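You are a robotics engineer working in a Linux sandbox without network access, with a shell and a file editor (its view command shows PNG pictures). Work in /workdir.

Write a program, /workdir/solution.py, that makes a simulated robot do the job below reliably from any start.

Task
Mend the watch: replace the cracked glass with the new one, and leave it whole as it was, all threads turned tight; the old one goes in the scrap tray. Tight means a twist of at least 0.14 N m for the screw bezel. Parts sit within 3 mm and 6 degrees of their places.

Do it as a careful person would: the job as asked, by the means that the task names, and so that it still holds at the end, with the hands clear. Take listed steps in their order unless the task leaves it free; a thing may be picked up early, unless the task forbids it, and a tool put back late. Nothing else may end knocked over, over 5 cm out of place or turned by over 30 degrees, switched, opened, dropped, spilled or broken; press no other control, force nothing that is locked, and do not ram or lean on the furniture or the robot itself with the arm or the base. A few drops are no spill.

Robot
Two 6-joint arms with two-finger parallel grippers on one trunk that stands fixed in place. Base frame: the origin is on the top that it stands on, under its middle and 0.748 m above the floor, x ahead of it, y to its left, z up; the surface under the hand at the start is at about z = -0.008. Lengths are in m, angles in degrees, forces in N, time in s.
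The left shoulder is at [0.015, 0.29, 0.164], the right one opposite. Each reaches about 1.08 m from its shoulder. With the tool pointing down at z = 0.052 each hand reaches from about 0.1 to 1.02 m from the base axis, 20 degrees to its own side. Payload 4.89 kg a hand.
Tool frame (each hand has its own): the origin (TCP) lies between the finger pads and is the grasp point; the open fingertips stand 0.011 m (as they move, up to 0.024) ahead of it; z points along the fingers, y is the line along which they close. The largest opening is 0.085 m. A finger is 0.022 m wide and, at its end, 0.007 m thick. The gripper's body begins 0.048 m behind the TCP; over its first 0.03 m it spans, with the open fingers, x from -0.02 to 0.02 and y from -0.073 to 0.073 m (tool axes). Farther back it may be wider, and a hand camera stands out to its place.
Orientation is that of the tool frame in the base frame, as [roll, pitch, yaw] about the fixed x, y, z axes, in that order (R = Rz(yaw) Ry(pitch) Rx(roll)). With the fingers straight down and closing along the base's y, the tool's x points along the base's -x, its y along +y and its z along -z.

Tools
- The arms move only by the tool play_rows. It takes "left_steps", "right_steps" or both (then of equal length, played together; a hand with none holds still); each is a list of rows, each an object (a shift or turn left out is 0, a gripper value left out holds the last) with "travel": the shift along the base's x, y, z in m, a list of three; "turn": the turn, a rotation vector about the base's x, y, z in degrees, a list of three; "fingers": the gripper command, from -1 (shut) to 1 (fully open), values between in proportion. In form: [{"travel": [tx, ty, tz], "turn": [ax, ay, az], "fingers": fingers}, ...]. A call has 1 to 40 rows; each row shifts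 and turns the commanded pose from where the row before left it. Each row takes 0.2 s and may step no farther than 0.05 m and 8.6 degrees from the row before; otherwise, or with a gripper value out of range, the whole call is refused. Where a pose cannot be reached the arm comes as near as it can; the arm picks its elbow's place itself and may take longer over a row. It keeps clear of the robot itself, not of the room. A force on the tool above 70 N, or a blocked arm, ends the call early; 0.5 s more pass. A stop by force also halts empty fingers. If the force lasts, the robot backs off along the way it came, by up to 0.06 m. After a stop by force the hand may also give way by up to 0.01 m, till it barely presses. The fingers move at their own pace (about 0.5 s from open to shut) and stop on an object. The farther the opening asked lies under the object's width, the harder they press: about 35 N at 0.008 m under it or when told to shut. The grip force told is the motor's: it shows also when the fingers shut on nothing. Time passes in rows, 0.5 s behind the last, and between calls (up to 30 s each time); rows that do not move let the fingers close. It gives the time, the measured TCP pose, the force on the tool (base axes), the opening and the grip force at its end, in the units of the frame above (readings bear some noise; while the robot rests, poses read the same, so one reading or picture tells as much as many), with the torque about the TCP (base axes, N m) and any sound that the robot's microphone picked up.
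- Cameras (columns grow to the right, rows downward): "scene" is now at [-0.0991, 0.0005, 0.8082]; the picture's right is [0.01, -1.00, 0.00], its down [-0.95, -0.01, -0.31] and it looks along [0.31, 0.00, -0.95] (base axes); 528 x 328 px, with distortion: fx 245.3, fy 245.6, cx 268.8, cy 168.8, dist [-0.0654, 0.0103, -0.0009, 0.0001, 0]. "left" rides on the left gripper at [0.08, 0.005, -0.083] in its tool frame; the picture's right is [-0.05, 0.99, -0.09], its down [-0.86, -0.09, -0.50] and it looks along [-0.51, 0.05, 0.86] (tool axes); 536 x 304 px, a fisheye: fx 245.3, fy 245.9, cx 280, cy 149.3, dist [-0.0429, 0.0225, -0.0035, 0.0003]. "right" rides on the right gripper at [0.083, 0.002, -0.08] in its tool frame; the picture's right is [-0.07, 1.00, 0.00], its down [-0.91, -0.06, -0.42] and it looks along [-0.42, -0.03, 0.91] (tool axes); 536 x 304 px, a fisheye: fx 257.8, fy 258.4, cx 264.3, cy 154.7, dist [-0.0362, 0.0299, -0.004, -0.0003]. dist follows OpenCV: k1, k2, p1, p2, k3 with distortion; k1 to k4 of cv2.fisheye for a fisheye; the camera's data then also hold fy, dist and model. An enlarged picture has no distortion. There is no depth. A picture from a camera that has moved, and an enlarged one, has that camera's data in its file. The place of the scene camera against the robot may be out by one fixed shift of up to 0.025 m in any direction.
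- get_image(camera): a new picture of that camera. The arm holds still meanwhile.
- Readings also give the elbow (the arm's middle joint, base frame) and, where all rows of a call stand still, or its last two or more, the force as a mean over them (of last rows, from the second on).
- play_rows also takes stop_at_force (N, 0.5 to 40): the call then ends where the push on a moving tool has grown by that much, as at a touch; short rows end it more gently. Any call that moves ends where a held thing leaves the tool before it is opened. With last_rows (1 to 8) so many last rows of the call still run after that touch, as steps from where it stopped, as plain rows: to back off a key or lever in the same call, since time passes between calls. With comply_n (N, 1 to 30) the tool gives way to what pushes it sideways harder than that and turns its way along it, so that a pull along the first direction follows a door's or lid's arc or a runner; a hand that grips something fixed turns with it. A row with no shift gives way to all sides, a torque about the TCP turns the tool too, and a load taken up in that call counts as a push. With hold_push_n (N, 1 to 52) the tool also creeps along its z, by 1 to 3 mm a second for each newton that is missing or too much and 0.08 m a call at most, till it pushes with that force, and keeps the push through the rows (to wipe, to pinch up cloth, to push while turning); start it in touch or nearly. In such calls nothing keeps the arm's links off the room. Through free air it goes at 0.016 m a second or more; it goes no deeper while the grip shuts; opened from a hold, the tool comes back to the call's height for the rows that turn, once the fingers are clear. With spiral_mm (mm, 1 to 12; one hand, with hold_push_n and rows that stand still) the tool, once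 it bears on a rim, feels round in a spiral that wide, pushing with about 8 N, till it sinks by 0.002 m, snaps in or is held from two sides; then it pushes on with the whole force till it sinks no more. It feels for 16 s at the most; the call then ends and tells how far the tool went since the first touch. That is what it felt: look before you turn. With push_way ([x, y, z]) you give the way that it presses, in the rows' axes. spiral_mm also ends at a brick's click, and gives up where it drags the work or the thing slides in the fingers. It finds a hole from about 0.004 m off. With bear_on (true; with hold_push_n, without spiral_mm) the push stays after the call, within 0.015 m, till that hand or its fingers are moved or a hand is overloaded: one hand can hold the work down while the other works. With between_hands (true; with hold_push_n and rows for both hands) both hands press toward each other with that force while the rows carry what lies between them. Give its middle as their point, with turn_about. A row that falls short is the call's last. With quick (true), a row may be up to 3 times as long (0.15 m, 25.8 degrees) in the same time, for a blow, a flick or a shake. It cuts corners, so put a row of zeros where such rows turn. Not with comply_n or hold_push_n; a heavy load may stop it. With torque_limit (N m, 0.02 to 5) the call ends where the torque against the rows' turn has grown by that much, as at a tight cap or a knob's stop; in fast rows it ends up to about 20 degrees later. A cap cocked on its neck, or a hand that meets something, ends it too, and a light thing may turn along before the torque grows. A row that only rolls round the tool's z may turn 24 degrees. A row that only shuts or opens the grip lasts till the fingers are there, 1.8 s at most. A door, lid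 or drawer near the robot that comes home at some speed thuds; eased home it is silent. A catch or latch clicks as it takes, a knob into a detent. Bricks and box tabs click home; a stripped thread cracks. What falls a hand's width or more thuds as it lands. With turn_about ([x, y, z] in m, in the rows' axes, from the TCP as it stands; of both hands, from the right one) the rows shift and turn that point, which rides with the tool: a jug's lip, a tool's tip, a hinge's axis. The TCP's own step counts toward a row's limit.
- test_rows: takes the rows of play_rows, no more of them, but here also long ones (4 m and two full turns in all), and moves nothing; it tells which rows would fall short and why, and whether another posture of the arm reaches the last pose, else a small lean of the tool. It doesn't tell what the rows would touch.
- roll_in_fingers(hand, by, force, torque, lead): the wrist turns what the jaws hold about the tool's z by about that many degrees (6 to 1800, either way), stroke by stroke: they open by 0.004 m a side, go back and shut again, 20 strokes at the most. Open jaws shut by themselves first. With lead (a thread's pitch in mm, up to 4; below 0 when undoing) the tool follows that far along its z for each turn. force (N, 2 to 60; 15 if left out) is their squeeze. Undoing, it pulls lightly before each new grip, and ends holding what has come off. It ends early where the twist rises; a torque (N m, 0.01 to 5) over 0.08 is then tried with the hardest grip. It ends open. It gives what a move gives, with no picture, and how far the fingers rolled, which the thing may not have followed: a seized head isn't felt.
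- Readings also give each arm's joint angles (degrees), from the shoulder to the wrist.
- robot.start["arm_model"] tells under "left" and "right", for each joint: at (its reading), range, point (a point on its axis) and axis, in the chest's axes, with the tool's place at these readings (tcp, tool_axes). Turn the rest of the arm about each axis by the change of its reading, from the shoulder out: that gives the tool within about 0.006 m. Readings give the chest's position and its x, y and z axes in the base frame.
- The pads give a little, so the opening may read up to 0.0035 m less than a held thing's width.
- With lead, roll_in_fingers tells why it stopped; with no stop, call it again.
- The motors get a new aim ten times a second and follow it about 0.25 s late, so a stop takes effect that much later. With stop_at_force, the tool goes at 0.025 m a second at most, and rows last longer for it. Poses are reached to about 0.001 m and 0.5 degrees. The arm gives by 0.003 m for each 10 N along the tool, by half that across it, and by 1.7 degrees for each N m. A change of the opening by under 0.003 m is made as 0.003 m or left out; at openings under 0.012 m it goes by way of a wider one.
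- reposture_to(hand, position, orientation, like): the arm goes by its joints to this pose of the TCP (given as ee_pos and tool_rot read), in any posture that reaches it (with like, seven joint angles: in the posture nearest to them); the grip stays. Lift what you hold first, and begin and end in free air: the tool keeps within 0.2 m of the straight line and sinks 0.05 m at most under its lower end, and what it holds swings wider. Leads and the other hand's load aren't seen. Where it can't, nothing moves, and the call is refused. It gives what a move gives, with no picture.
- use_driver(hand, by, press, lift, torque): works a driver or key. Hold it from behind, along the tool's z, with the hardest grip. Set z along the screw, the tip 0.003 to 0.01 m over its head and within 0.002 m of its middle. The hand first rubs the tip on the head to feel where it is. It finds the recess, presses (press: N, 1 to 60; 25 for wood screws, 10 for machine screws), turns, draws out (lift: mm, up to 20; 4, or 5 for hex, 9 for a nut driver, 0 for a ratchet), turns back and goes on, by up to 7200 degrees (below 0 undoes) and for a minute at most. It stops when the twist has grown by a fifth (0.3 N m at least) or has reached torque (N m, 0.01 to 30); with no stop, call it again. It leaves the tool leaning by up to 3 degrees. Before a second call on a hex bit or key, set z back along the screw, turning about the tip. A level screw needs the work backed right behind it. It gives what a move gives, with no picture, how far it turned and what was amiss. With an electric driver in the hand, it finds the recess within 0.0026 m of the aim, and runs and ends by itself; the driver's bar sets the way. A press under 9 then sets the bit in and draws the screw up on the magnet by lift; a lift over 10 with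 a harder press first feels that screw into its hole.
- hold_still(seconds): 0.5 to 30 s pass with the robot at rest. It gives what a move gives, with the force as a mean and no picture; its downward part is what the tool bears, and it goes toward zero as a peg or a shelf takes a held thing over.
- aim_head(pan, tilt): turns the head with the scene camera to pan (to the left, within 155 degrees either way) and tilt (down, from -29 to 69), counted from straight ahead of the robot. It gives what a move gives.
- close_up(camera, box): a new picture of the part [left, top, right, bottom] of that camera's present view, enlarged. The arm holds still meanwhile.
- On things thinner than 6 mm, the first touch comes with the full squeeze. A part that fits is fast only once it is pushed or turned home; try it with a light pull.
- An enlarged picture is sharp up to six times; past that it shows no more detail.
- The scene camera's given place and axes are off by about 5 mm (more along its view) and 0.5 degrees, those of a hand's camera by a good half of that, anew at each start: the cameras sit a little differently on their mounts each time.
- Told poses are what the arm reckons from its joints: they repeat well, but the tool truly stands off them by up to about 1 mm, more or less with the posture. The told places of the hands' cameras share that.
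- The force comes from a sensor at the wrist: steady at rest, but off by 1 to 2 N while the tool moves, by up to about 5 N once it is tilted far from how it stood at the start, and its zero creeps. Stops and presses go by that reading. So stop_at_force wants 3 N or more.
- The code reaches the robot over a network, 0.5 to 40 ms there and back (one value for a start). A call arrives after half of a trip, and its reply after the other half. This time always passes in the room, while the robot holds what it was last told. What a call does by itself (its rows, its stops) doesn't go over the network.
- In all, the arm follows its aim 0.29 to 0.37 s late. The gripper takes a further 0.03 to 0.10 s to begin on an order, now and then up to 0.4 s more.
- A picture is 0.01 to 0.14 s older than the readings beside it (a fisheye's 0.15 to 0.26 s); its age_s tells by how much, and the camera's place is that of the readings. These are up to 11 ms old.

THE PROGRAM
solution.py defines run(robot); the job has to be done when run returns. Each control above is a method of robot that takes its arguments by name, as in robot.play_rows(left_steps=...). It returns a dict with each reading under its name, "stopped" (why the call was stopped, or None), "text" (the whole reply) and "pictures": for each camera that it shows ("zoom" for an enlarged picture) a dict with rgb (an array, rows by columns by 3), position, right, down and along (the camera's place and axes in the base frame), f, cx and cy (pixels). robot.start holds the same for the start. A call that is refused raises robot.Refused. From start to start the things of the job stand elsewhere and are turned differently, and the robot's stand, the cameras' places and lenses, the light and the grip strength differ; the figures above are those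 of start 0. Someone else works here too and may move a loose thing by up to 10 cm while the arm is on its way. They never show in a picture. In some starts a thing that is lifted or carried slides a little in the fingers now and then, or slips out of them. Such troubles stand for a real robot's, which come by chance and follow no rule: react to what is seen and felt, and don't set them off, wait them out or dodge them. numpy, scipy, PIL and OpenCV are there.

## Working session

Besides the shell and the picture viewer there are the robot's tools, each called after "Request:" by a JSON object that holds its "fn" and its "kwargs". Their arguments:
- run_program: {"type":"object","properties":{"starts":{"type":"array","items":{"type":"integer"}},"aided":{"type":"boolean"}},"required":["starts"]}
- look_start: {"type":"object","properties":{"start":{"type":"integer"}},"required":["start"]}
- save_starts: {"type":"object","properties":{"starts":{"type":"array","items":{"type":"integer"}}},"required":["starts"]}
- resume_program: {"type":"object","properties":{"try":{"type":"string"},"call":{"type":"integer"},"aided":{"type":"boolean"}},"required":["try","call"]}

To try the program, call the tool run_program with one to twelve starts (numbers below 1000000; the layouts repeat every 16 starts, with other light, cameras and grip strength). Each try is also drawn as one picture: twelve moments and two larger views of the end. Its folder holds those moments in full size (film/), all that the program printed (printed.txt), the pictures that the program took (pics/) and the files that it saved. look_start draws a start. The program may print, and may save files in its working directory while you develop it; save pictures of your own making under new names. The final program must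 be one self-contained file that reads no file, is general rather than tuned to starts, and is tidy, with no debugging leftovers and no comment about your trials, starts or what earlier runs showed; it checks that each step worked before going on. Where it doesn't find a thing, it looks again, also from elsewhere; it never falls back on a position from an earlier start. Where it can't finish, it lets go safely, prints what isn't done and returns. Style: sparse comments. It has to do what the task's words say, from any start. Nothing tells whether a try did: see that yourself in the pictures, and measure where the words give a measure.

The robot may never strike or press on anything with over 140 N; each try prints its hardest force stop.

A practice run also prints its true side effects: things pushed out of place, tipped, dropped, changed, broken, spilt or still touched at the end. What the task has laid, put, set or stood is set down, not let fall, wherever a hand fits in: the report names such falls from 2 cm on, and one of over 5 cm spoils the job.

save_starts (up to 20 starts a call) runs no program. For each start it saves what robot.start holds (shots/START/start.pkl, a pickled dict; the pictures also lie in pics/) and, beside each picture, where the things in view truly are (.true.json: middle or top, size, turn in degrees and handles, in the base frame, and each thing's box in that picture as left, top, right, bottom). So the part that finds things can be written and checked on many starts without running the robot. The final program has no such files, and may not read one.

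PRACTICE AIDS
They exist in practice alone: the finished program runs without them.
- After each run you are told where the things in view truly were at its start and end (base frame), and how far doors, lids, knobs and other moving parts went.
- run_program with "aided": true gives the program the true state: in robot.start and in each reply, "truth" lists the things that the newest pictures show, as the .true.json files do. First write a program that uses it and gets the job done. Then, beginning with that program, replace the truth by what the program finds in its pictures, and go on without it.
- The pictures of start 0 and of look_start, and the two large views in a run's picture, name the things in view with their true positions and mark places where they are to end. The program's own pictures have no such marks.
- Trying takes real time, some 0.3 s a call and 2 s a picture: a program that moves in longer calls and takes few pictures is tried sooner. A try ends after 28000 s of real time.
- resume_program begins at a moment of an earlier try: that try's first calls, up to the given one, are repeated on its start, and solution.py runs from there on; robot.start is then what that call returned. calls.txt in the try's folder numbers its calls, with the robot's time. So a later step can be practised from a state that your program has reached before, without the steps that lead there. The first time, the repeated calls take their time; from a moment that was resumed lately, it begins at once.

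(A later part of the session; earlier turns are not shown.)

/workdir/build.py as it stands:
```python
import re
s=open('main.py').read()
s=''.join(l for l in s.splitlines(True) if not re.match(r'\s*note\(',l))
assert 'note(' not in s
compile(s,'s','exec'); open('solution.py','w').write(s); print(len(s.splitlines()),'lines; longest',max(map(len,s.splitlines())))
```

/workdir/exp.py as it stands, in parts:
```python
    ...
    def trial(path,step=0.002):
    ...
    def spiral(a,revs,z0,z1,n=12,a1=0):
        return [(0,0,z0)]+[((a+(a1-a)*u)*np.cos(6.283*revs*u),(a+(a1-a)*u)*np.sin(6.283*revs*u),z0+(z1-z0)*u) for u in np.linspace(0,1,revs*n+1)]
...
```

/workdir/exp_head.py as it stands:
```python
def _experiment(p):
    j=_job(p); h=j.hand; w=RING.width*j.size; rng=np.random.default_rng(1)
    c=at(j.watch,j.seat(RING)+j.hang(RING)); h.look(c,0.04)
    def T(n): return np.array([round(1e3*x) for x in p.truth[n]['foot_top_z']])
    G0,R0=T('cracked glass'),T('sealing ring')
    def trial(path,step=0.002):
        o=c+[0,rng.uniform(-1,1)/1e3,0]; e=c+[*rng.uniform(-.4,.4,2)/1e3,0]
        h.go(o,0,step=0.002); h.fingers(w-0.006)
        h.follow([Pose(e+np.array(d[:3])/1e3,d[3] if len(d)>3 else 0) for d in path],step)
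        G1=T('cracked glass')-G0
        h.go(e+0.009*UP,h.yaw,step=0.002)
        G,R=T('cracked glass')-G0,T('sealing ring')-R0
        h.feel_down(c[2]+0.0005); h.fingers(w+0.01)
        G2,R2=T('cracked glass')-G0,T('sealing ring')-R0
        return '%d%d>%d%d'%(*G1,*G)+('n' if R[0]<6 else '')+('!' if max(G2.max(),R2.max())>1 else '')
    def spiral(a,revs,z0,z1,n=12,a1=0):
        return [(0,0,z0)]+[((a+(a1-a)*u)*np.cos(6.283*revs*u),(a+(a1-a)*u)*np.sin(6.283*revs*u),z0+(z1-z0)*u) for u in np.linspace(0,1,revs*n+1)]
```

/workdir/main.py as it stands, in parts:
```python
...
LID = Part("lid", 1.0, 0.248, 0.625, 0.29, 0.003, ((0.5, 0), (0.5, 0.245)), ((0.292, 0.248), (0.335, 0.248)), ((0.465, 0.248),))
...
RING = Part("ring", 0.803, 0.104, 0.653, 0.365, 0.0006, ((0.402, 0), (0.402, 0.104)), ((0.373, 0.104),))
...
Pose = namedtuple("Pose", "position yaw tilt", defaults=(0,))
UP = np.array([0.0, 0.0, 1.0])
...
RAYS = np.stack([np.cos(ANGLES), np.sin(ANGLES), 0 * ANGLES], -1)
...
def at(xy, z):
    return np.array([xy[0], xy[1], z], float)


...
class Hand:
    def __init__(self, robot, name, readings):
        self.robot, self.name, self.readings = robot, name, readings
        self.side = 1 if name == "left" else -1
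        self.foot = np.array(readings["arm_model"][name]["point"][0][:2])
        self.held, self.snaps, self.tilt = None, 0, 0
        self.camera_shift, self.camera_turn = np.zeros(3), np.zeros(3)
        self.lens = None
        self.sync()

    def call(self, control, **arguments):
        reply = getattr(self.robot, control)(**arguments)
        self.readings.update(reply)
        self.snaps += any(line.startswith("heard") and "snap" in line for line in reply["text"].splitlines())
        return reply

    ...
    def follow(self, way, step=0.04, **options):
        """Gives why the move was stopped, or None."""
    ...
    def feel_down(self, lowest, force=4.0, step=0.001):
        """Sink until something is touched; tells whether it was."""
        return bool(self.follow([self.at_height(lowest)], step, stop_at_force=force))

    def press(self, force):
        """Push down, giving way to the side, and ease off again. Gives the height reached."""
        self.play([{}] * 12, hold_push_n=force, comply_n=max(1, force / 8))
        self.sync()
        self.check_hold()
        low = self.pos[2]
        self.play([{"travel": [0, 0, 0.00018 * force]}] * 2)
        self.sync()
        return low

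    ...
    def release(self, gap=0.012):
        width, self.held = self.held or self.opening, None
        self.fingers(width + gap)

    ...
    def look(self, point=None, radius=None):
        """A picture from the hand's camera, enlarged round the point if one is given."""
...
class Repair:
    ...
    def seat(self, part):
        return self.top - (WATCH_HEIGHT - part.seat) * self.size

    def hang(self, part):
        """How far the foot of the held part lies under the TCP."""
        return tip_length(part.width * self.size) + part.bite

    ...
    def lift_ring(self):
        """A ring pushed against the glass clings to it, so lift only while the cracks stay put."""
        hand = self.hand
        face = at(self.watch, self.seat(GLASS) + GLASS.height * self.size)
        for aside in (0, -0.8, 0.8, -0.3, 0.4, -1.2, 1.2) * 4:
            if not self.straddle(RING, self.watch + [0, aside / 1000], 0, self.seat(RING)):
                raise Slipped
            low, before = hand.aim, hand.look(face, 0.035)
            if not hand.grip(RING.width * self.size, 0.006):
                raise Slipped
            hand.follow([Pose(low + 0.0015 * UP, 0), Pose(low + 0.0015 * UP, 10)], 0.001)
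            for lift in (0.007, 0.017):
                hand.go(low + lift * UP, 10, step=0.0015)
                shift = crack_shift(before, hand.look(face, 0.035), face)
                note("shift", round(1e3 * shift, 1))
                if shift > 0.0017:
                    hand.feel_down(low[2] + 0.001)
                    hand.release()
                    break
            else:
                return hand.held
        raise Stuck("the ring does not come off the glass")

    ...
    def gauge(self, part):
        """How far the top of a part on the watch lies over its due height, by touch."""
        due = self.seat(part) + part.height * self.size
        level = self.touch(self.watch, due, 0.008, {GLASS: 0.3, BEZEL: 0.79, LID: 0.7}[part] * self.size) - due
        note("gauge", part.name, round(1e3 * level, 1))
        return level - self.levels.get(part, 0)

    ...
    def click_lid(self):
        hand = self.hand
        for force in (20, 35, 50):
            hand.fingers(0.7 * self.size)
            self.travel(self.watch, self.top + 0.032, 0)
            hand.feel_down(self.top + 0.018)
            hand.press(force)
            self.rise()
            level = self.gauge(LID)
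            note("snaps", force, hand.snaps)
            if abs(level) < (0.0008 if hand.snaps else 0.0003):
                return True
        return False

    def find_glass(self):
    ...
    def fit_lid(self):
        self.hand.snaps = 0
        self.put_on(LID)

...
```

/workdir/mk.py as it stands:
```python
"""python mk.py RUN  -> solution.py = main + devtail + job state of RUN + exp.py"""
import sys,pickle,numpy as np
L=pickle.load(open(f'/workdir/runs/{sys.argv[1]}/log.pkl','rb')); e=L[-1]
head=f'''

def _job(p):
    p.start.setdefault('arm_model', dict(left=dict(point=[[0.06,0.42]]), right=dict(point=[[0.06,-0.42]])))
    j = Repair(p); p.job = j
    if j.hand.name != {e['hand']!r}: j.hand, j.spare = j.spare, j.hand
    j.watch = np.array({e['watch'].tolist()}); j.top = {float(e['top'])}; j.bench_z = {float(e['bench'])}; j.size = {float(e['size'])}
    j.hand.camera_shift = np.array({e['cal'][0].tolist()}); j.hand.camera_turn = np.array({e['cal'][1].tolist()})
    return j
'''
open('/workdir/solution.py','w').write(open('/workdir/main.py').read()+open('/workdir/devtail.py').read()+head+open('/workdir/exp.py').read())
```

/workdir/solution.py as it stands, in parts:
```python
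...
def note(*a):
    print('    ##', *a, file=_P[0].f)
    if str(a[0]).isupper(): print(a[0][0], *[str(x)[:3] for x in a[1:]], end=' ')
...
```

Request:
{"fn": "resume_program", "kwargs": {"try": "056_start259", "call": 202, "aided": true}}

```text
start 259: the program ran to its end; ended at 1056 s after 243 calls; force stops 0; side effects: none; picture: runs/064_start259/film.png
truly, at the start (base frame, m): new glass middle [0.274, -0.037, -0.004], turned 148.0 degrees; watch lid middle [0.165, 0.156, 0.031], turned -88.0 degrees; scrap tray top [0.191, -0.131, -0.006], turned -82.0 degrees; leaflet middle [0.524, 0.114, 0.133], turned -73.0 degrees
truly, at the end (base frame, m): new glass middle [0.274, -0.037, -0.004], turned 148.0 degrees; sealing ring middle [0.164, 0.155, 0.029], turned -78.0 degrees; screw bezel middle [0.278, 0.08, -0.005], turned -163.0 degrees; watch lid middle [0.214, 0.016, -0.003], turned -88.0 degrees; cracked glass middle [0.165, 0.155, 0.03], turned -88.0 degrees; scrap tray top [0.191, -0.131, -0.006], turned -82.0 degrees; scrap tray middle [0.191, -0.131, -0.001], turned -82.0 degrees; leaflet middle [0.524, 0.114, 0.133], turned -73.0 degrees; white frame middle [0.3, -0.885, 0.011], turned -88.0 degrees; lens rest middle [0.408, -0.881, 0.0], turned -88.0 degrees; frame rest middle [0.298, -0.885, -0.002], turned -88.0 degrees
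plain 10>98 00>78 00>19 00>58 11>99 0-1>98
(2.5, 7, 1, 7) 03>15 00>00 76>98 65>98 76>98 00>00 00>00
(2.5, 6, 3, 7) 00>00 67>99 11>00 77>99 -18>010 67>89 00>00
(2.5, 6, 2, 4) 04>210 44>109 00>00 00>00 00>00 00>00 00>00
two 00>00 00>00 00>00 00>00 00>00 00>00 00>00
END [(221, -42), (1, -9), (136, -43), (148, -41)] 287
```

```bash
cd /workdir && cp exp_head.py exp.py; cat >> exp.py <<'EOF'
    for a,revs,z0,z1,n in ((1.3,4,1,6,12),(3,4,1,6,12),(2,8,1,7,12),(2,4,1,7,24),(2,5,3,8,12),(1.6,6,1,8,12)):
        print(a,revs,z0,z1,n,*[trial(spiral(a,revs,z0,z1,n,a)+spiral(a,2,z1,z1+1,n)[2:]) for _ in range(8)])
EOF
python mk.py 059_start2004
```

```text
(no output)
```

Request:
{"fn": "resume_program", "kwargs": {"try": "059_start2004", "call": 202, "aided": true}}

```text
start 2004: the program ran to its end; ended at 1695 s after 388 calls; force stops 0; side effects: none; picture: runs/065_start2004/film.png
truly, at the start (base frame, m): new glass middle [0.21, 0.168, -0.001], turned -158.0 degrees; sealing ring middle [0.191, 0.055, 0.035], turned -95.0 degrees; watch lid middle [0.191, 0.055, 0.038], turned -95.0 degrees; cracked glass middle [0.191, 0.055, 0.037], turned -95.0 degrees; scrap tray top [0.167, -0.139, -0.003], turned 146.0 degrees; leaflet middle [0.452, -0.083, 0.136], turned -81.0 degrees
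truly, at the end (base frame, m): new glass middle [0.21, 0.168, -0.001], turned -158.0 degrees; sealing ring middle [0.191, 0.055, 0.035], turned -101.0 degrees; screw bezel middle [0.11, 0.16, -0.002], turned 5.0 degrees; watch lid middle [0.262, -0.064, 0.0], turned -96.0 degrees; cracked glass middle [0.191, 0.054, 0.037], turned -101.0 degrees; scrap tray top [0.167, -0.139, -0.003], turned 146.0 degrees; scrap tray middle [0.167, -0.139, 0.002], turned 146.0 degrees; leaflet middle [0.452, -0.083, 0.136], turned -81.0 degrees; lens rest middle [0.297, -1.005, 0.002], turned -95.0 degrees; white frame middle [0.19, -0.995, 0.013], turned -95.0 degrees
1.3 4 1 6 12 77>99 77>99 01>00 -17>09 -17>010 -17>010 00>00 00>00
3 4 1 6 12 66>99 77>99 00>00 00>00 00>00 00>00 00>00 07>18
2 8 1 7 12 00>00 00>00 -19>-210 00>00 28>39 00>00 08>08 00>00
2 4 1 7 24 00>00 00>00 87>99 37>48 77>88 08>08 00>00 00>00
2 5 3 8 12 00>00 -19>-19 98>98 99>99 00>00 110>110 00>00 00>00
1.6 6 1 8 12 00>00 98>98 98>98 98>98 98>98 98>98 98>98 98>98
END [(115, -46), (0, -10), (133, -47), (138, -45)] 194
```

```bash
cd /workdir && python - <<'EOF'
s=open('main.py').read()
def sub(a,b):
    global s
    assert s.count(a)==1,a
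    s=s.replace(a,b)
sub('"""A ring pushed against the glass clings to it, so lift only while the cracks stay put."""','"""The ring clings to the glass: work it off in small circles, and lift on only while the cracks stay put."""')
sub('''        for aside in (0, -0.8, 0.8, -0.3, 0.4, -1.2, 1.2) * 4:
''','''        turns = np.linspace(0, 6, 72)[:, None]
        circles = np.tile(RAYS[::6], (6, 1)) * np.minimum(3 - turns / 2, 1)
        for aside, sway in ((0, 2), (-0.4, 2.8), (0.4, 2), (-0.8, 0), (0, 2.8), (-0.4, 2), (0.4, 2.8), (0.8, 0)) * 5:
''')
sub('''            hand.follow([Pose(low + 0.0015 * UP, 0), Pose(low + 0.0015 * UP, 10)], 0.001)
''','''            hand.follow([Pose(low + mm / 1000, 10) for mm in (UP, *(sway * circles + (1 + turns) * UP))], 0.002)
''')
open('main.py','w').write(s)
EOF
cat > exp.py <<'EOF'
def _experiment(p):
    j=_job(p); h=j.hand
    z=j.seat(RING)+j.hang(RING); h.look(at(j.watch,z),0.04)
    def T(n): return np.array([round(1e3*x) for x in p.truth[n]['foot_top_z']])
    G0=T('cracked glass'); st=Repair.straddle; N=[0]
    def cnt(*a): N[0]+=1; return st(*a)
    Repair.straddle=cnt
    for k in range(12):
        N[0]=0
        try: j.lift_ring()
        except Slipped: print('slip',end=' '); continue
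        print('%d(%d%d)'%(N[0],*(T('cracked glass')-G0)),end=' ')
        h.feel_down(z+0.0005); h.release()
EOF
python mk.py 059_start2004
```

```text
(no output)
```

Request:
{"fn": "resume_program", "kwargs": {"try": "059_start2004", "call": 202, "aided": true}}

```text
start 2004: the program ran to its end; ended at 1415 s after 535 calls; force stops 0; side effects: none; picture: runs/066_start2004/film.png
truly, at the start (base frame, m): new glass middle [0.21, 0.168, -0.001], turned -158.0 degrees; sealing ring middle [0.191, 0.055, 0.035], turned -95.0 degrees; watch lid middle [0.191, 0.055, 0.038], turned -95.0 degrees; cracked glass middle [0.191, 0.055, 0.037], turned -95.0 degrees; scrap tray top [0.167, -0.139, -0.003], turned 146.0 degrees; leaflet middle [0.452, -0.083, 0.136], turned -81.0 degrees
truly, at the end (base frame, m): new glass middle [0.21, 0.168, -0.001], turned -158.0 degrees; sealing ring middle [0.191, 0.054, 0.035], turned -126.0 degrees; screw bezel middle [0.11, 0.16, -0.002], turned 5.0 degrees; watch lid middle [0.262, -0.064, 0.0], turned -96.0 degrees; cracked glass middle [0.191, 0.055, 0.037], turned -172.0 degrees; scrap tray top [0.167, -0.139, -0.003], turned 146.0 degrees; scrap tray middle [0.167, -0.139, 0.002], turned 146.0 degrees; leaflet middle [0.452, -0.083, 0.136], turned -81.0 degrees; lens rest middle [0.297, -1.005, 0.002], turned -95.0 degrees; white frame middle [0.19, -0.995, 0.013], turned -95.0 degrees
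4(00) 7(00) 4(00) 2(00) 1(00) 1(00) 1(00) 2(00) 4(00) 4(00) 1(00) 2(00) END [(115, -46), (1, -10), (133, -47), (138, -45)] 195
```

```bash
cd /workdir && python mk.py 059_start2000
```

```text
(no output)
```

Request:
{"fn": "resume_program", "kwargs": {"try": "059_start2000", "call": 207, "aided": true}}

```text
start 2000: the program ran to its end; ended at 1421 s after 541 calls; force stops 0; side effects: none; picture: runs/067_start2000/film.png
truly, at the start (base frame, m): new glass middle [0.167, 0.01, -0.003], turned -59.0 degrees; watch lid middle [0.097, 0.059, 0.033], turned -84.0 degrees; cracked glass middle [0.097, 0.059, 0.032], turned -84.0 degrees; scrap tray top [0.119, -0.2, -0.005], turned -163.0 degrees; leaflet middle [0.437, -0.044, 0.126], turned -95.0 degrees
truly, at the end (base frame, m): new glass middle [0.167, 0.01, -0.003], turned -59.0 degrees; sealing ring middle [0.097, 0.058, 0.031], turned -119.0 degrees; screw bezel middle [0.231, -0.04, -0.004], turned 10.0 degrees; watch lid middle [0.222, 0.072, -0.001], turned -84.0 degrees; cracked glass middle [0.097, 0.059, 0.032], turned 151.0 degrees; scrap tray top [0.119, -0.2, -0.005], turned -163.0 degrees; scrap tray middle [0.119, -0.2, 0.0], turned -163.0 degrees; leaflet middle [0.437, -0.044, 0.126], turned -95.0 degrees; white frame middle [0.3, -0.97, 0.012], turned -84.0 degrees; lens rest middle [0.408, -0.959, 0.002], turned -84.0 degrees; frame rest middle [0.298, -0.971, -0.001], turned -84.0 degrees
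5(00) 2(00) 5(00) 1(00) 3(00) 1(00) 1(00) 1(00) 6(00) 3(00) 1(00) 4(00) END [(86, -43), (2, -9), (167, -44), (126, -41)] 260
```

```bash
cd /workdir && cp main.py main_v6.py && cat main.py devtail.py > solution.py
```

```text
(no output)
```

Request:
{"fn": "run_program", "kwargs": {"starts": [3004,3005,3006,3007,3008,3009,3011,3012,3014,3019], "aided": true}}

```text
start 3004: the program ran to its end; ended at 761 s after 504 calls; force stops 0; side effects: none; picture: runs/068_start3004/film.png
truly, at the start (base frame, m): new glass middle [0.262, -0.004, 0.005], turned 3.0 degrees; sealing ring middle [0.167, 0.115, 0.038], turned -94.0 degrees; watch lid middle [0.167, 0.115, 0.041], turned -94.0 degrees; cracked glass middle [0.167, 0.115, 0.039], turned -94.0 degrees; scrap tray top [0.168, -0.169, 0.004], turned -103.0 degrees; leaflet middle [0.454, 0.018, 0.123], turned -78.0 degrees
truly, at the end (base frame, m): new glass middle [0.166, 0.115, 0.039], turned 3.0 degrees; sealing ring middle [0.166, 0.115, 0.038], turned -79.0 degrees; screw bezel middle [0.167, 0.115, 0.038], turned -9.0 degrees; watch lid middle [0.167, 0.115, 0.041], turned -94.0 degrees; cracked glass middle [0.17, -0.167, 0.009], turned -93.0 degrees; scrap tray top [0.168, -0.169, 0.004], turned -103.0 degrees; leaflet middle [0.454, 0.018, 0.123], turned -78.0 degrees; scrap tray middle [0.168, -0.169, 0.009], turned -103.0 degrees; lens rest middle [0.306, -0.94, 0.009], turned -94.0 degrees; white frame middle [0.198, -0.933, 0.02], turned -94.0 degrees; frame rest middle [0.196, -0.933, 0.007], turned -94.0 degrees
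The watch is mended.
END [(0, -8), (0, -9), (1, -9), (1, -6)] 3

start 3005: the program ran to its end; ended at 897 s after 556 calls; force stops 0; side effects: none; picture: runs/068_start3005/film.png
truly, at the start (base frame, m): new glass middle [0.048, -0.165, 0.001], turned -107.0 degrees; watch lid middle [0.159, 0.021, 0.036], turned -95.0 degrees; cracked glass middle [0.159, 0.021, 0.035], turned -95.0 degrees; scrap tray top [0.213, -0.192, -0.001], turned -17.0 degrees; leaflet middle [0.469, -0.042, 0.125], turned -102.0 degrees
truly, at the end (base frame, m): new glass middle [0.159, 0.021, 0.035], turned -107.0 degrees; sealing ring middle [0.158, 0.021, 0.034], turned -43.0 degrees; screw bezel middle [0.159, 0.021, 0.034], turned 40.0 degrees; watch lid middle [0.159, 0.021, 0.036], turned -95.0 degrees; cracked glass middle [0.214, -0.187, 0.005], turned 6.0 degrees; scrap tray top [0.213, -0.192, -0.001], turned -17.0 degrees; scrap tray middle [0.213, -0.192, 0.004], turned -17.0 degrees; leaflet middle [0.469, -0.042, 0.125], turned -102.0 degrees; lens rest middle [0.274, -1.037, 0.005], turned -95.0 degrees
The watch is mended.
END [(0, -8), (1, -9), (0, -9), (0, -7)] 5

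start 3006: the program ran to its end; ended at 919 s after 608 calls; force stops 0; side effects: none; picture: runs/068_start3006/film.png
truly, at the start (base frame, m): new glass middle [0.267, 0.08, -0.003], turned 27.0 degrees; sealing ring middle [0.178, 0.11, 0.033], turned -83.0 degrees; watch lid middle [0.178, 0.11, 0.036], turned -83.0 degrees; cracked glass middle [0.178, 0.11, 0.034], turned -83.0 degrees; scrap tray top [0.226, -0.166, -0.005], turned -95.0 degrees; leaflet middle [0.499, 0.137, 0.129], turned -64.0 degrees; scrap tray middle [0.226, -0.166, 0.0], turned -95.0 degrees
truly, at the end (base frame, m): new glass middle [0.177, 0.11, 0.034], turned 26.0 degrees; sealing ring middle [0.177, 0.11, 0.033], turned -50.0 degrees; screw bezel middle [0.178, 0.11, 0.034], turned 77.0 degrees; watch lid middle [0.178, 0.11, 0.036], turned -79.0 degrees; cracked glass middle [0.227, -0.164, 0.001], turned -61.0 degrees; scrap tray top [0.226, -0.166, -0.005], turned -95.0 degrees; leaflet middle [0.499, 0.137, 0.129], turned -64.0 degrees; scrap tray middle [0.226, -0.166, 0.0], turned -95.0 degrees; white frame middle [0.394, -0.917, 0.011], turned -83.0 degrees; frame rest middle [0.392, -0.917, -0.002], turned -83.0 degrees; lens rest middle [0.502, -0.905, 0.0], turned -83.0 degrees
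The watch is mended.
END [(1, -9), (1, -10), (1, -9), (1, -7)] 2

start 3007: the program ran to its end; ended at 971 s after 661 calls; force stops 0; side effects: none; picture: runs/068_start3007/film.png
truly, at the start (base frame, m): new glass middle [0.203, 0.007, -0.003], turned -141.0 degrees; watch lid middle [0.164, 0.117, 0.032], turned -95.0 degrees; cracked glass middle [0.164, 0.117, 0.031], turned -95.0 degrees; scrap tray top [0.118, -0.126, -0.005], turned -104.0 degrees; leaflet middle [0.458, 0.074, 0.118], turned -85.0 degrees
truly, at the end (base frame, m): new glass middle [0.164, 0.117, 0.031], turned -140.0 degrees; sealing ring middle [0.164, 0.117, 0.03], turned -58.0 degrees; screw bezel middle [0.164, 0.117, 0.03], turned -22.0 degrees; watch lid middle [0.164, 0.117, 0.032], turned -98.0 degrees; cracked glass middle [0.123, -0.124, 0.001], turned -72.0 degrees; scrap tray top [0.118, -0.126, -0.005], turned -104.0 degrees; leaflet middle [0.458, 0.074, 0.118], turned -85.0 degrees; scrap tray middle [0.118, -0.126, 0.0], turned -104.0 degrees; lens rest middle [0.278, -0.941, 0.001], turned -95.0 degrees; white frame middle [0.171, -0.932, 0.012], turned -95.0 degrees; frame rest middle [0.169, -0.932, -0.001], turned -95.0 degrees
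The watch is mended.
END [(1, -8), (1, -9), (1, -9), (1, -7)] 5

start 3008: the program ran to its end; ended at 919 s after 633 calls; force stops 0; side effects: none; picture: runs/068_start3008/film.png
truly, at the start (base frame, m): new glass middle [0.167, 0.01, -0.003], turned -59.0 degrees; watch lid middle [0.097, 0.059, 0.033], turned -84.0 degrees; cracked glass middle [0.097, 0.059, 0.032], turned -84.0 degrees; scrap tray top [0.119, -0.2, -0.005], turned -163.0 degrees; leaflet middle [0.437, -0.044, 0.126], turned -95.0 degrees
truly, at the end (base frame, m): new glass middle [0.096, 0.059, 0.032], turned -59.0 degrees; sealing ring middle [0.096, 0.059, 0.031], turned -32.0 degrees; screw bezel middle [0.097, 0.059, 0.031], turned -69.0 degrees; watch lid middle [0.097, 0.059, 0.033], turned -83.0 degrees; cracked glass middle [0.118, -0.202, 0.001], turned 26.0 degrees; scrap tray top [0.119, -0.2, -0.005], turned -163.0 degrees; scrap tray middle [0.119, -0.2, 0.0], turned -163.0 degrees; leaflet middle [0.437, -0.044, 0.126], turned -95.0 degrees; white frame middle [0.3, -0.97, 0.012], turned -84.0 degrees; lens rest middle [0.408, -0.959, 0.002], turned -84.0 degrees; frame rest middle [0.298, -0.971, -0.001], turned -84.0 degrees
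R 0 The watch is mended.
END [(1, -9), (1, -10), (0, -10), (0, -8)] 2

start 3009: the program ran to its end; ended at 833 s after 619 calls; force stops 0; side effects: none; picture: runs/068_start3009/film.png
truly, at the start (base frame, m): new glass middle [0.066, 0.176, 0.004], turned -165.0 degrees; watch lid middle [0.106, 0.076, 0.041], turned -89.0 degrees; cracked glass middle [0.106, 0.076, 0.039], turned -89.0 degrees; scrap tray top [0.12, -0.207, 0.002], turned -96.0 degrees; leaflet middle [0.365, -0.05, 0.129], turned -86.0 degrees
truly, at the end (base frame, m): new glass middle [0.106, 0.076, 0.039], turned -136.0 degrees; sealing ring middle [0.106, 0.076, 0.038], turned -74.0 degrees; screw bezel middle [0.106, 0.076, 0.039], turned -54.0 degrees; watch lid middle [0.106, 0.076, 0.041], turned -89.0 degrees; cracked glass middle [0.119, -0.208, 0.008], turned -78.0 degrees; scrap tray top [0.12, -0.207, 0.002], turned -96.0 degrees; leaflet middle [0.365, -0.05, 0.129], turned -86.0 degrees; scrap tray middle [0.12, -0.207, 0.007], turned -96.0 degrees; lens rest middle [0.333, -0.964, 0.007], turned -89.0 degrees; white frame middle [0.225, -0.967, 0.02], turned -89.0 degrees; frame rest middle [0.223, -0.967, 0.006], turned -89.0 degrees
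R 0 The watch is mended.
END [(0, -9), (0, -10), (0, -9), (0, -7)] 1

start 3011: the program ran to its end; ended at 758 s after 509 calls; force stops 0; side effects: none; picture: runs/068_start3011/film.png
truly, at the start (base frame, m): new glass middle [0.274, -0.037, -0.004], turned 148.0 degrees; watch lid middle [0.165, 0.156, 0.031], turned -88.0 degrees; scrap tray top [0.191, -0.131, -0.006], turned -82.0 degrees; leaflet middle [0.524, 0.114, 0.133], turned -73.0 degrees
truly, at the end (base frame, m): new glass middle [0.165, 0.156, 0.03], turned 148.0 degrees; sealing ring middle [0.165, 0.156, 0.029], turned -73.0 degrees; screw bezel middle [0.165, 0.156, 0.029], turned -44.0 degrees; watch lid middle [0.165, 0.156, 0.031], turned -88.0 degrees; cracked glass middle [0.193, -0.128, -0.001], turned -88.0 degrees; scrap tray top [0.191, -0.131, -0.006], turned -82.0 degrees; scrap tray middle [0.191, -0.131, -0.001], turned -82.0 degrees; leaflet middle [0.524, 0.114, 0.133], turned -73.0 degrees; white frame middle [0.3, -0.885, 0.011], turned -88.0 degrees; lens rest middle [0.408, -0.881, 0.0], turned -88.0 degrees; frame rest middle [0.298, -0.885, -0.002], turned -88.0 degrees
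The watch is mended.
END [(0, -8), (0, -9), (0, -9), (0, -7)] 4

start 3012: the program ran to its end; ended at 978 s after 610 calls; force stops 0; side effects: none; picture: runs/068_start3012/film.png
truly, at the start (base frame, m): new glass middle [0.21, 0.168, -0.001], turned -158.0 degrees; watch lid middle [0.191, 0.055, 0.038], turned -95.0 degrees; cracked glass middle [0.191, 0.055, 0.037], turned -95.0 degrees; scrap tray top [0.167, -0.139, -0.003], turned 146.0 degrees; leaflet middle [0.452, -0.083, 0.136], turned -81.0 degrees
truly, at the end (base frame, m): new glass middle [0.191, 0.055, 0.037], turned -157.0 degrees; sealing ring middle [0.191, 0.055, 0.035], turned -11.0 degrees; screw bezel middle [0.191, 0.055, 0.036], turned 89.0 degrees; watch lid middle [0.191, 0.055, 0.038], turned -97.0 degrees; cracked glass middle [0.168, -0.136, 0.003], turned 30.0 degrees; scrap tray top [0.167, -0.139, -0.003], turned 146.0 degrees; scrap tray middle [0.167, -0.139, 0.002], turned 146.0 degrees; leaflet middle [0.452, -0.083, 0.136], turned -81.0 degrees; lens rest middle [0.298, -1.005, 0.002], turned -95.0 degrees; white frame middle [0.19, -0.995, 0.013], turned -95.0 degrees
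The watch is mended.
END [(0, -8), (0, -10), (0, -9), (0, -7)] 3

start 3014: the program ran to its end; ended at 843 s after 555 calls; force stops 0; side effects: none; picture: runs/068_start3014/film.png
truly, at the start (base frame, m): new glass middle [0.165, 0.071, 0.006], turned -9.0 degrees; watch lid middle [0.094, 0.115, 0.042], turned -97.0 degrees; cracked glass middle [0.094, 0.115, 0.041], turned -97.0 degrees; scrap tray top [0.115, -0.11, 0.004], turned 30.0 degrees; leaflet middle [0.38, 0.096, 0.136], turned -108.0 degrees
truly, at the end (base frame, m): new glass middle [0.094, 0.115, 0.041], turned -11.0 degrees; sealing ring middle [0.094, 0.115, 0.04], turned -87.0 degrees; screw bezel middle [0.094, 0.115, 0.04], turned -83.0 degrees; watch lid middle [0.094, 0.115, 0.042], turned -97.0 degrees; cracked glass middle [0.117, -0.107, 0.01], turned -130.0 degrees; scrap tray top [0.115, -0.11, 0.004], turned 30.0 degrees; scrap tray middle [0.115, -0.11, 0.009], turned 30.0 degrees; leaflet middle [0.38, 0.096, 0.136], turned -108.0 degrees; lens rest middle [0.179, -0.946, 0.009], turned -97.0 degrees
The watch is mended.
END [(1, -8), (1, -9), (1, -9), (1, -7)] 4

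start 3019: the program ran to its end; ended at 803 s after 526 calls; force stops 0; side effects: none; picture: runs/068_start3019/film.png
truly, at the start (base frame, m): new glass middle [0.257, 0.044, 0.004], turned 126.0 degrees; sealing ring middle [0.204, -0.07, 0.036], turned 97.0 degrees; watch lid middle [0.204, -0.07, 0.038], turned 97.0 degrees; cracked glass middle [0.204, -0.07, 0.037], turned 97.0 degrees; scrap tray top [0.163, 0.232, 0.002], turned 91.0 degrees
truly, at the end (base frame, m): new glass middle [0.204, -0.07, 0.037], turned 126.0 degrees; sealing ring middle [0.204, -0.07, 0.036], turned 112.0 degrees; screw bezel middle [0.204, -0.07, 0.036], turned -144.0 degrees; watch lid middle [0.204, -0.07, 0.038], turned 97.0 degrees; cracked glass middle [0.165, 0.228, 0.008], turned 96.0 degrees; scrap tray top [0.163, 0.232, 0.002], turned 91.0 degrees; scrap tray middle [0.163, 0.232, 0.008], turned 91.0 degrees; leaflet middle [-0.171, -0.037, 0.129], turned 95.0 degrees
The watch is mended.
END [(1, -7), (1, -8), (1, -8), (1, -6)] 4
```

```bash
cd /workdir && python build.py; cat > t22.py <<'EOF'
import glob,re,sys
for f in sorted(glob.glob('runs/%s/trace.txt'%sys.argv[1])):
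    t=open(f).read()
    g=lambda p:[float(x) for x in re.findall(p,t)]
    F=max(max(abs(x) for x in eval(m)) for m in re.findall(r' F (\[[^\]]*\])',t))
    print(f[14:-10],'ringtries',len(re.findall(r'lift_ring/straddle play \{',t)),'glass',g(r'gauge new glass (\S+)'),'bez',g(r'gauge bezel (\S+)'),'lid',g(r'gauge lid (\S+)'),re.findall(r'snaps (.*)',t)[-1:],'F',F)
EOF
python t22.py '068_*'
```

```text
1148 lines; longest 133
3004 ringtries 1 glass [-0.1, -0.0, -0.0, 0.1] bez [-0.2, -0.3] lid [-0.1] ['20 1'] F 19.8
3005 ringtries 4 glass [0.1, 0.0, 0.0, -0.2] bez [-0.1, -0.4] lid [-0.2] ['20 1'] F 19.9
3006 ringtries 3 glass [-0.2, -0.1, -0.2, 0.0] bez [-0.4, -0.1] lid [-0.2] ['20 1'] F 20.6
3007 ringtries 3 glass [-0.1, 0.2, -0.1, -0.0] bez [-0.1, -0.4] lid [1.2, 1.2, 1.2, 0.1] ['20 2'] F 50.3
3008 ringtries 2 glass [-0.3, -0.3, -0.2, -0.1, -0.3] bez [-0.3, -0.4] lid [0.2] ['20 1'] F 20.2
3009 ringtries 1 glass [-0.1, 0.1, 0.0, -0.1] bez [-0.1, -0.2] lid [0.1] ['20 1'] F 21.1
3011 ringtries 1 glass [-0.2, -0.1, -0.1, -0.1] bez [-0.5, -0.2] lid [-0.1] ['20 1'] F 19.7
3012 ringtries 8 glass [-0.3, -0.2, -0.3, -0.3] bez [-0.5, -0.4] lid [-0.0] ['20 1'] F 18.2
3014 ringtries 1 glass [-0.1, 0.1, -0.2, -0.1] bez [-0.2, -0.2] lid [0.1] ['20 1'] F 17.5
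3019 ringtries 1 glass [0.2, 0.1, 0.2, 0.0] bez [-0.1, 0.1] lid [0.3] ['20 1'] F 20.0
```

```bash
cd /workdir && awk '/## in hand lid/{f=1} f' runs/068_start3007/trace.txt | grep -v "snapshots\|find_on_mat\|gauge/touch\|close_up\|leaflet\|tray\|cracked" | sed 's/fit_lid.put_on.move.//; s/deliver.//; s/ play / /; s/Tz [^ ]* //; s/stop_at_force/saf/; s/hold_push_n/hp/' | cut -c1-200 | head -75
```

```text
    ## in hand lid [ 0.2 -0.2  0. ] 0.81
515 settle/lower {'saf': 3.5} t819 l [164.6, 116.6, 49.9] [-180.0, -0.3, 105.2] F [0.8, -0.5, -0.3] op 54.7 30.4 STOP 
        > watch lid [165, 117, 34] 0 -95.0
516 settle {'hp': 10, 'comply_n': 1.25} t822 l [164.4, 116.6, 49.3] [-180.0, -0.1, 105.2] F [0.7, -0.8, 10.3] op 54.7 30.2  
        > watch lid [164, 117, 33] 0 -95.0
517 settle  t823 l [164.5, 116.5, 49.5] [-180.0, -0.3, 105.2] F [0.9, -0.5, -0.2] op 54.7 30.0  
        > watch lid [164, 117, 34] 0 -95.0
    ## settle lid 1.3 0.7
518 let_go  t824 l [164.4, 116.8, 49.4] [-180.0, -0.3, 105.2] F [0.7, -0.1, -1.2] op 66.9 0.0  ['heard: snap']
519 let_go/rise  t825 l [163.8, 116.8, 78.7] [179.9, -0.1, 105.2] F [1.0, -0.1, -1.4] op 66.9 0.0  
521 let_go/rise  t826 l [164.0, 116.9, 78.5] [-180.0, -0.1, 105.2] F [0.8, 0.1, -1.2] op 66.9 0.0  
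522 click_lid  t827 l [164.0, 116.9, 78.4] [-180.0, -0.1, 105.2] F [0.8, 0.2, -1.3] op 38.8 0.0  
524 click_lid/travel  t831 l [164.0, 116.8, 78.7] [180.0, -0.1, 0.3] F [1.0, 0.5, -0.8] op 38.8 0.1  
525 click_lid/travel  t832 l [163.9, 116.7, 71.2] [180.0, -0.1, 0.4] F [0.4, 0.0, -0.9] op 38.8 0.0  
526 click_lid {'saf': 4.0} t834 l [164.1, 116.8, 63.1] [180.0, -0.1, 0.4] F [0.7, -0.2, 0.4] op 38.8 0.0 STOP 
527 click_lid {'hp': 20, 'comply_n': 2.5} t837 l [164.3, 116.2, 63.3] [179.9, 0.1, 0.0] F [-1.7, -1.5, 21.3] op 35.9 4.8  
528 click_lid  t838 l [163.5, 117.2, 63.0] [-179.9, -0.1, 0.0] F [1.3, -0.8, 0.9] op 39.1 0.3 STOP ['stopped in row 2 (left hand): the held thing left the tool; the commanded pose is now the measured 
529 click_lid/rise  t839 l [163.2, 117.5, 79.1] [-179.8, -0.1, 0.0] F [0.8, -0.1, -1.7] op 39.1 0.0  
531 click_lid/rise  t840 l [163.3, 117.4, 79.0] [-179.8, 0.0, 0.0] F [0.5, -0.1, -1.7] op 39.1 0.1  
    ## gauge lid 1.2
    ## snaps 20 1
540 click_lid  t848 l [164.3, 116.5, 78.8] [179.7, 0.0, 0.0] F [0.7, -0.4, -2.0] op 39.1 0.0  
542 click_lid/travel  t849 l [164.3, 116.5, 78.8] [179.7, 0.0, 0.0] F [0.6, -0.3, -1.9] op 39.1 0.0  
543 click_lid/travel  t850 l [164.5, 117.2, 70.6] [179.7, 0.0, 0.0] F [0.0, 0.4, -0.6] op 39.1 0.0  
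544 click_lid {'saf': 4.0} t852 l [164.5, 117.1, 63.1] [179.8, 0.0, 0.0] F [0.3, 0.0, 0.3] op 39.1 0.1 STOP 
545 click_lid {'hp': 35, 'comply_n': 4.375} t856 l [164.4, 116.3, 62.9] [180.0, -0.1, 0.0] F [-1.8, 1.9, 35.3] op 37.6 8.2  
        > watch lid [164, 117, 33] 0 -95.0
546 click_lid  t856 l [163.1, 118.0, 63.2] [180.0, 0.3, -0.1] F [1.1, -1.3, 0.8] op 38.8 0.2 STOP ['stopped in row 2 (left hand): the held thing left the tool; the commanded pose is now the measured o
        > watch lid [164, 117, 34] 0 -95.0
547 click_lid/rise  t857 l [162.5, 118.5, 78.8] [-180.0, -0.1, -0.1] F [0.5, -0.8, -1.4] op 38.8 0.0  
549 click_lid/rise  t858 l [162.5, 118.5, 78.7] [-180.0, -0.1, -0.1] F [0.4, -0.8, -1.3] op 38.8 0.0  
    ## gauge lid 1.2
    ## snaps 35 1
558 click_lid  t866 l [164.5, 116.1, 78.9] [-180.0, -0.1, -0.1] F [0.6, -0.4, -1.2] op 38.8 0.0  
560 click_lid/travel  t867 l [163.6, 117.0, 79.0] [-180.0, -0.1, -0.1] F [0.5, -0.4, -1.3] op 38.8 0.0  
561 click_lid/travel  t868 l [164.3, 117.0, 71.3] [-180.0, -0.1, -0.1] F [0.3, 0.2, -0.1] op 38.8 0.1  
562 click_lid {'saf': 4.0} t870 l [164.2, 116.9, 63.1] [-180.0, -0.1, -0.1] F [0.3, 0.2, -0.2] op 38.8 0.1 STOP 
563 click_lid {'hp': 50, 'comply_n': 6.25} t873 l [165.0, 115.2, 61.2] [-179.7, -0.1, 0.2] F [-4.2, 0.8, 50.3] op 44.1 15.1  
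        > watch lid [164, 117, 33] 0 -95.0
564 click_lid  t875 l [163.7, 117.7, 63.3] [-179.6, 0.3, 0.3] F [0.1, -0.6, -0.8] op 38.8 0.1 STOP ['stopped in row 2 (left hand): the held thing left the tool; the commanded pose is now the measured 
        > watch lid [164, 117, 34] 0 -95.0
565 click_lid/rise  t876 l [163.7, 118.0, 79.1] [179.9, -0.1, 0.3] F [0.5, -0.4, -1.3] op 38.8 0.1  
567 click_lid/rise  t877 l [163.7, 118.0, 79.0] [179.9, -0.1, 0.3] F [0.7, -0.5, -1.3] op 38.8 0.1  
    ## gauge lid 1.2
    ## snaps 50 1
    ## fallen lid 0.99 [164. 117.  33.] [0.04 0.01 1.  ]
621 pull_lid/grasp/straddle  t923 l [250.2, 179.7, 270.2] [-179.8, 0.2, 0.3] F [0.2, -0.4, -1.6] op 68.8 0.0  
623 pull_lid/grasp/straddle/travel  t925 l [164.4, 116.5, 78.8] [-179.7, 0.2, 0.4] F [0.9, -0.8, -1.0] op 68.8 0.0  
624 pull_lid/grasp/straddle/travel  t926 l [164.6, 116.4, 66.5] [-179.8, 0.3, 0.4] F [0.4, -0.1, -1.0] op 68.8 0.1  
625 pull_lid/grasp/straddle {'saf': 4.0} t930 l [164.8, 116.2, 48.9] [-179.8, 0.2, 0.3] F [1.1, 0.0, -0.4] op 68.8 0.1  
626 pull_lid/grasp  t932 l [164.7, 116.6, 49.4] [-179.7, 0.2, 0.4] F [-0.2, 0.5, 2.8] op 54.7 31.4  
627 pull_lid  t936 l [164.7, 116.3, 64.8] [-179.8, 0.3, 0.3] F [0.7, -0.5, -2.3] op 54.3 30.8  ['heard: pop']
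        > watch lid [165, 117, 48] 0 -96.0
628 carry  t936 l [164.5, 116.5, 66.2] [-179.8, 0.3, 0.3] F [0.5, -0.2, -1.9] op 54.3 30.9  
        > watch lid [165, 117, 49] 0 -96.0
631 carry/travel  t937 l [164.6, 116.4, 66.3] [-179.8, 0.3, 0.3] F [0.7, -0.5, -1.9] op 54.3 30.9  
    ## in hand lid [ 0.7 -0.5  0. ] 0.8
634 settle/lower {'saf': 3.5} t942 l [164.7, 116.3, 55.7] [-179.8, 0.3, 0.3] F [0.4, -0.1, -1.5] op 54.3 31.4 STOP 
        > watch lid [165, 117, 38] 1 -96.0
635 settle {'hp': 10, 'comply_n': 1.25} t945 l [164.5, 116.5, 48.9] [-180.0, 0.1, 0.3] F [0.6, -0.8, 7.4] op 54.3 29.9  
        > watch lid [164, 117, 33] 0 -98.0
636 settle  t946 l [164.4, 117.2, 49.1] [-179.9, 0.2, 0.3] F [0.5, -1.6, -0.1] op 54.3 30.1  
        > watch lid [165, 118, 34] 0 -98.0
    ## settle lid 7.1 0.3
637 let_go  t947 l [164.4, 117.2, 49.1] [-179.9, 0.2, 0.3] F [0.5, -0.5, -0.6] op 66.3 0.1  
        > watch lid [164, 117, 34] 0 -98.0
638 let_go/rise  t948 l [164.4, 117.3, 79.6] [-179.9, 0.2, 0.3] F [0.4, -0.1, -1.2] op 66.3 0.0  
640 let_go/rise  t949 l [164.5, 117.2, 79.5] [-179.9, 0.2, 0.3] F [0.4, -0.2, -1.2] op 66.3 0.0  
641 click_lid  t950 l [164.5, 117.2, 79.4] [-179.9, 0.2, 0.3] F [0.3, -0.2, -1.2] op 38.4 0.0  
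643 click_lid/travel  t951 l [164.5, 116.0, 79.3] [-179.9, 0.2, 0.3] F [0.8, -0.5, -1.3] op 38.4 0.2  
644 click_lid/travel  t952 l [164.4, 116.2, 71.0] [-179.9, 0.2, 0.3] F [0.8, -0.1, -0.3] op 38.4 0.0  
645 click_lid {'saf': 4.0} t954 l [164.3, 115.5, 63.1] [-179.9, 0.2, 0.3] F [0.8, -0.4, 0.1] op 38.4 0.6 STOP 
646 click_lid {'hp': 20, 'comply_n': 2.5} t958 l [164.7, 115.3, 61.6] [-179.9, -0.3, 0.0] F [-0.3, 0.0, 19.5] op 36.9 3.4  ['heard: snap']
        > watch lid [164, 117, 32] 0 -98.0
647 click_lid  t959 l [163.8, 116.6, 62.3] [-179.9, 0.3, 0.0] F [0.8, -0.4, 0.2] op 38.4 0.1 STOP ['stopped in row 2 (left hand): the held thing left the tool; the commanded pose is now the measured o
```

```bash
cd /workdir && cat runs/0[4-6]*/trace.txt | grep -o "^[0-9]* [a-z_/<>]* .*heard: [a-z, ]*" | sed -E 's/^[0-9]+ ([a-z_]+)[^ ]*\/([a-z_]+) .*heard:/\1 \2/' | sort | uniq -c | sort -rn | head -14; for f in runs/0[5-6]*/trace.txt; do grep '## snaps' $f | tail -1; done | sort | uniq -c
python - <<'EOF'
s=open('main.py').read()
def sub(a,b):
    global s
    assert s.count(a)==1,a
    s=s.replace(a,b)
sub("self.held, self.snaps, self.tilt = None, 0, 0","self.held, self.clicked, self.tilt = None, False, 0")
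sub('''        self.snaps += any(line.startswith("heard") and "snap" in line for line in reply["text"].splitlines())
''','''        heard = "".join(line for line in reply["text"].splitlines() if line.startswith("heard"))
        if "snap" in heard or "pop" in heard:
            self.clicked = heard.rfind("snap") > heard.rfind("pop")
''')
sub('''            level = self.gauge(LID)
            note("snaps", force, hand.snaps)
            if abs(level) < (0.0008 if hand.snaps else 0.0003):
                return True
        return False
''','''            note("snaps", force, int(hand.clicked))
            if hand.clicked:
                break
        return abs(self.gauge(LID)) < (0.0016 if hand.clicked else 0.0003)
''')
sub("self.hand.snaps = 0","self.hand.clicked = False")
open('main.py','w').write(s)
EOF
grep -n "snaps" main.py | grep -v snapshots; python build.py; cp main.py main_v7.py; cp solution.py final_v7.py
```

```text
     68 set_aside pull_lid pop
     65 fit_lid click_lid snap
     18 set_aside grasp pop
      1 scrap_glass pick thud
      1 fit_lid settle snap
      1 fit_lid pull_lid pop
      1 fit_lid let_go snap
      1 95 pull_lid play  t99 l [177.4, 110.5, 65.5] [179.9, 0.1, 0.1] F [0.1, 0.5, -0.7] Tz -0.02 op 60.3 33.5  ['heard: pop
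      1 95 pull_lid play  t103 l [166.5, 115.6, 73.0] [-180.0, 0.0, -0.1] F [0.3, 0.0, -0.6] Tz -0.01 op 54.4 27.2  ['heard: pop
      1 95 pull_lid play  t102 l [158.4, 20.7, 69.0] [180.0, 0.2, -0.3] F [0.0, 0.2, -0.4] Tz 0.0 op 54.8 26.0  ['heard: pop
      1 95 pull_lid play  t101 l [135.5, 148.2, 68.0] [179.9, -0.3, 0.2] F [0.7, 0.1, -0.5] Tz -0.02 op 59.1 41.1  ['heard: pop
      1 95 pull_lid play  t100 l [164.0, 111.1, 72.2] [-179.9, 0.1, 0.2] F [0.4, 0.2, -0.5] Tz -0.02 op 54.4 25.1  ['heard: pop
      1 105 pull_lid play  t107 l [164.2, 116.5, 64.3] [-179.8, 0.0, 0.1] F [0.2, 0.5, -1.3] Tz -0.03 op 54.7 41.8  ['heard: pop
      1 103 pull_lid play  t118 r [204.0, -70.8, 70.5] [179.7, -0.1, 0.1] F [0.5, -0.1, -1.0] Tz -0.03 op 53.3 26.8  ['heard: pop
     49     ## snaps 20 1
      1     ## snaps 20 2
      1     ## snaps 35 1
1113:            note("snaps", force, int(hand.clicked))
1149 lines; longest 133
```

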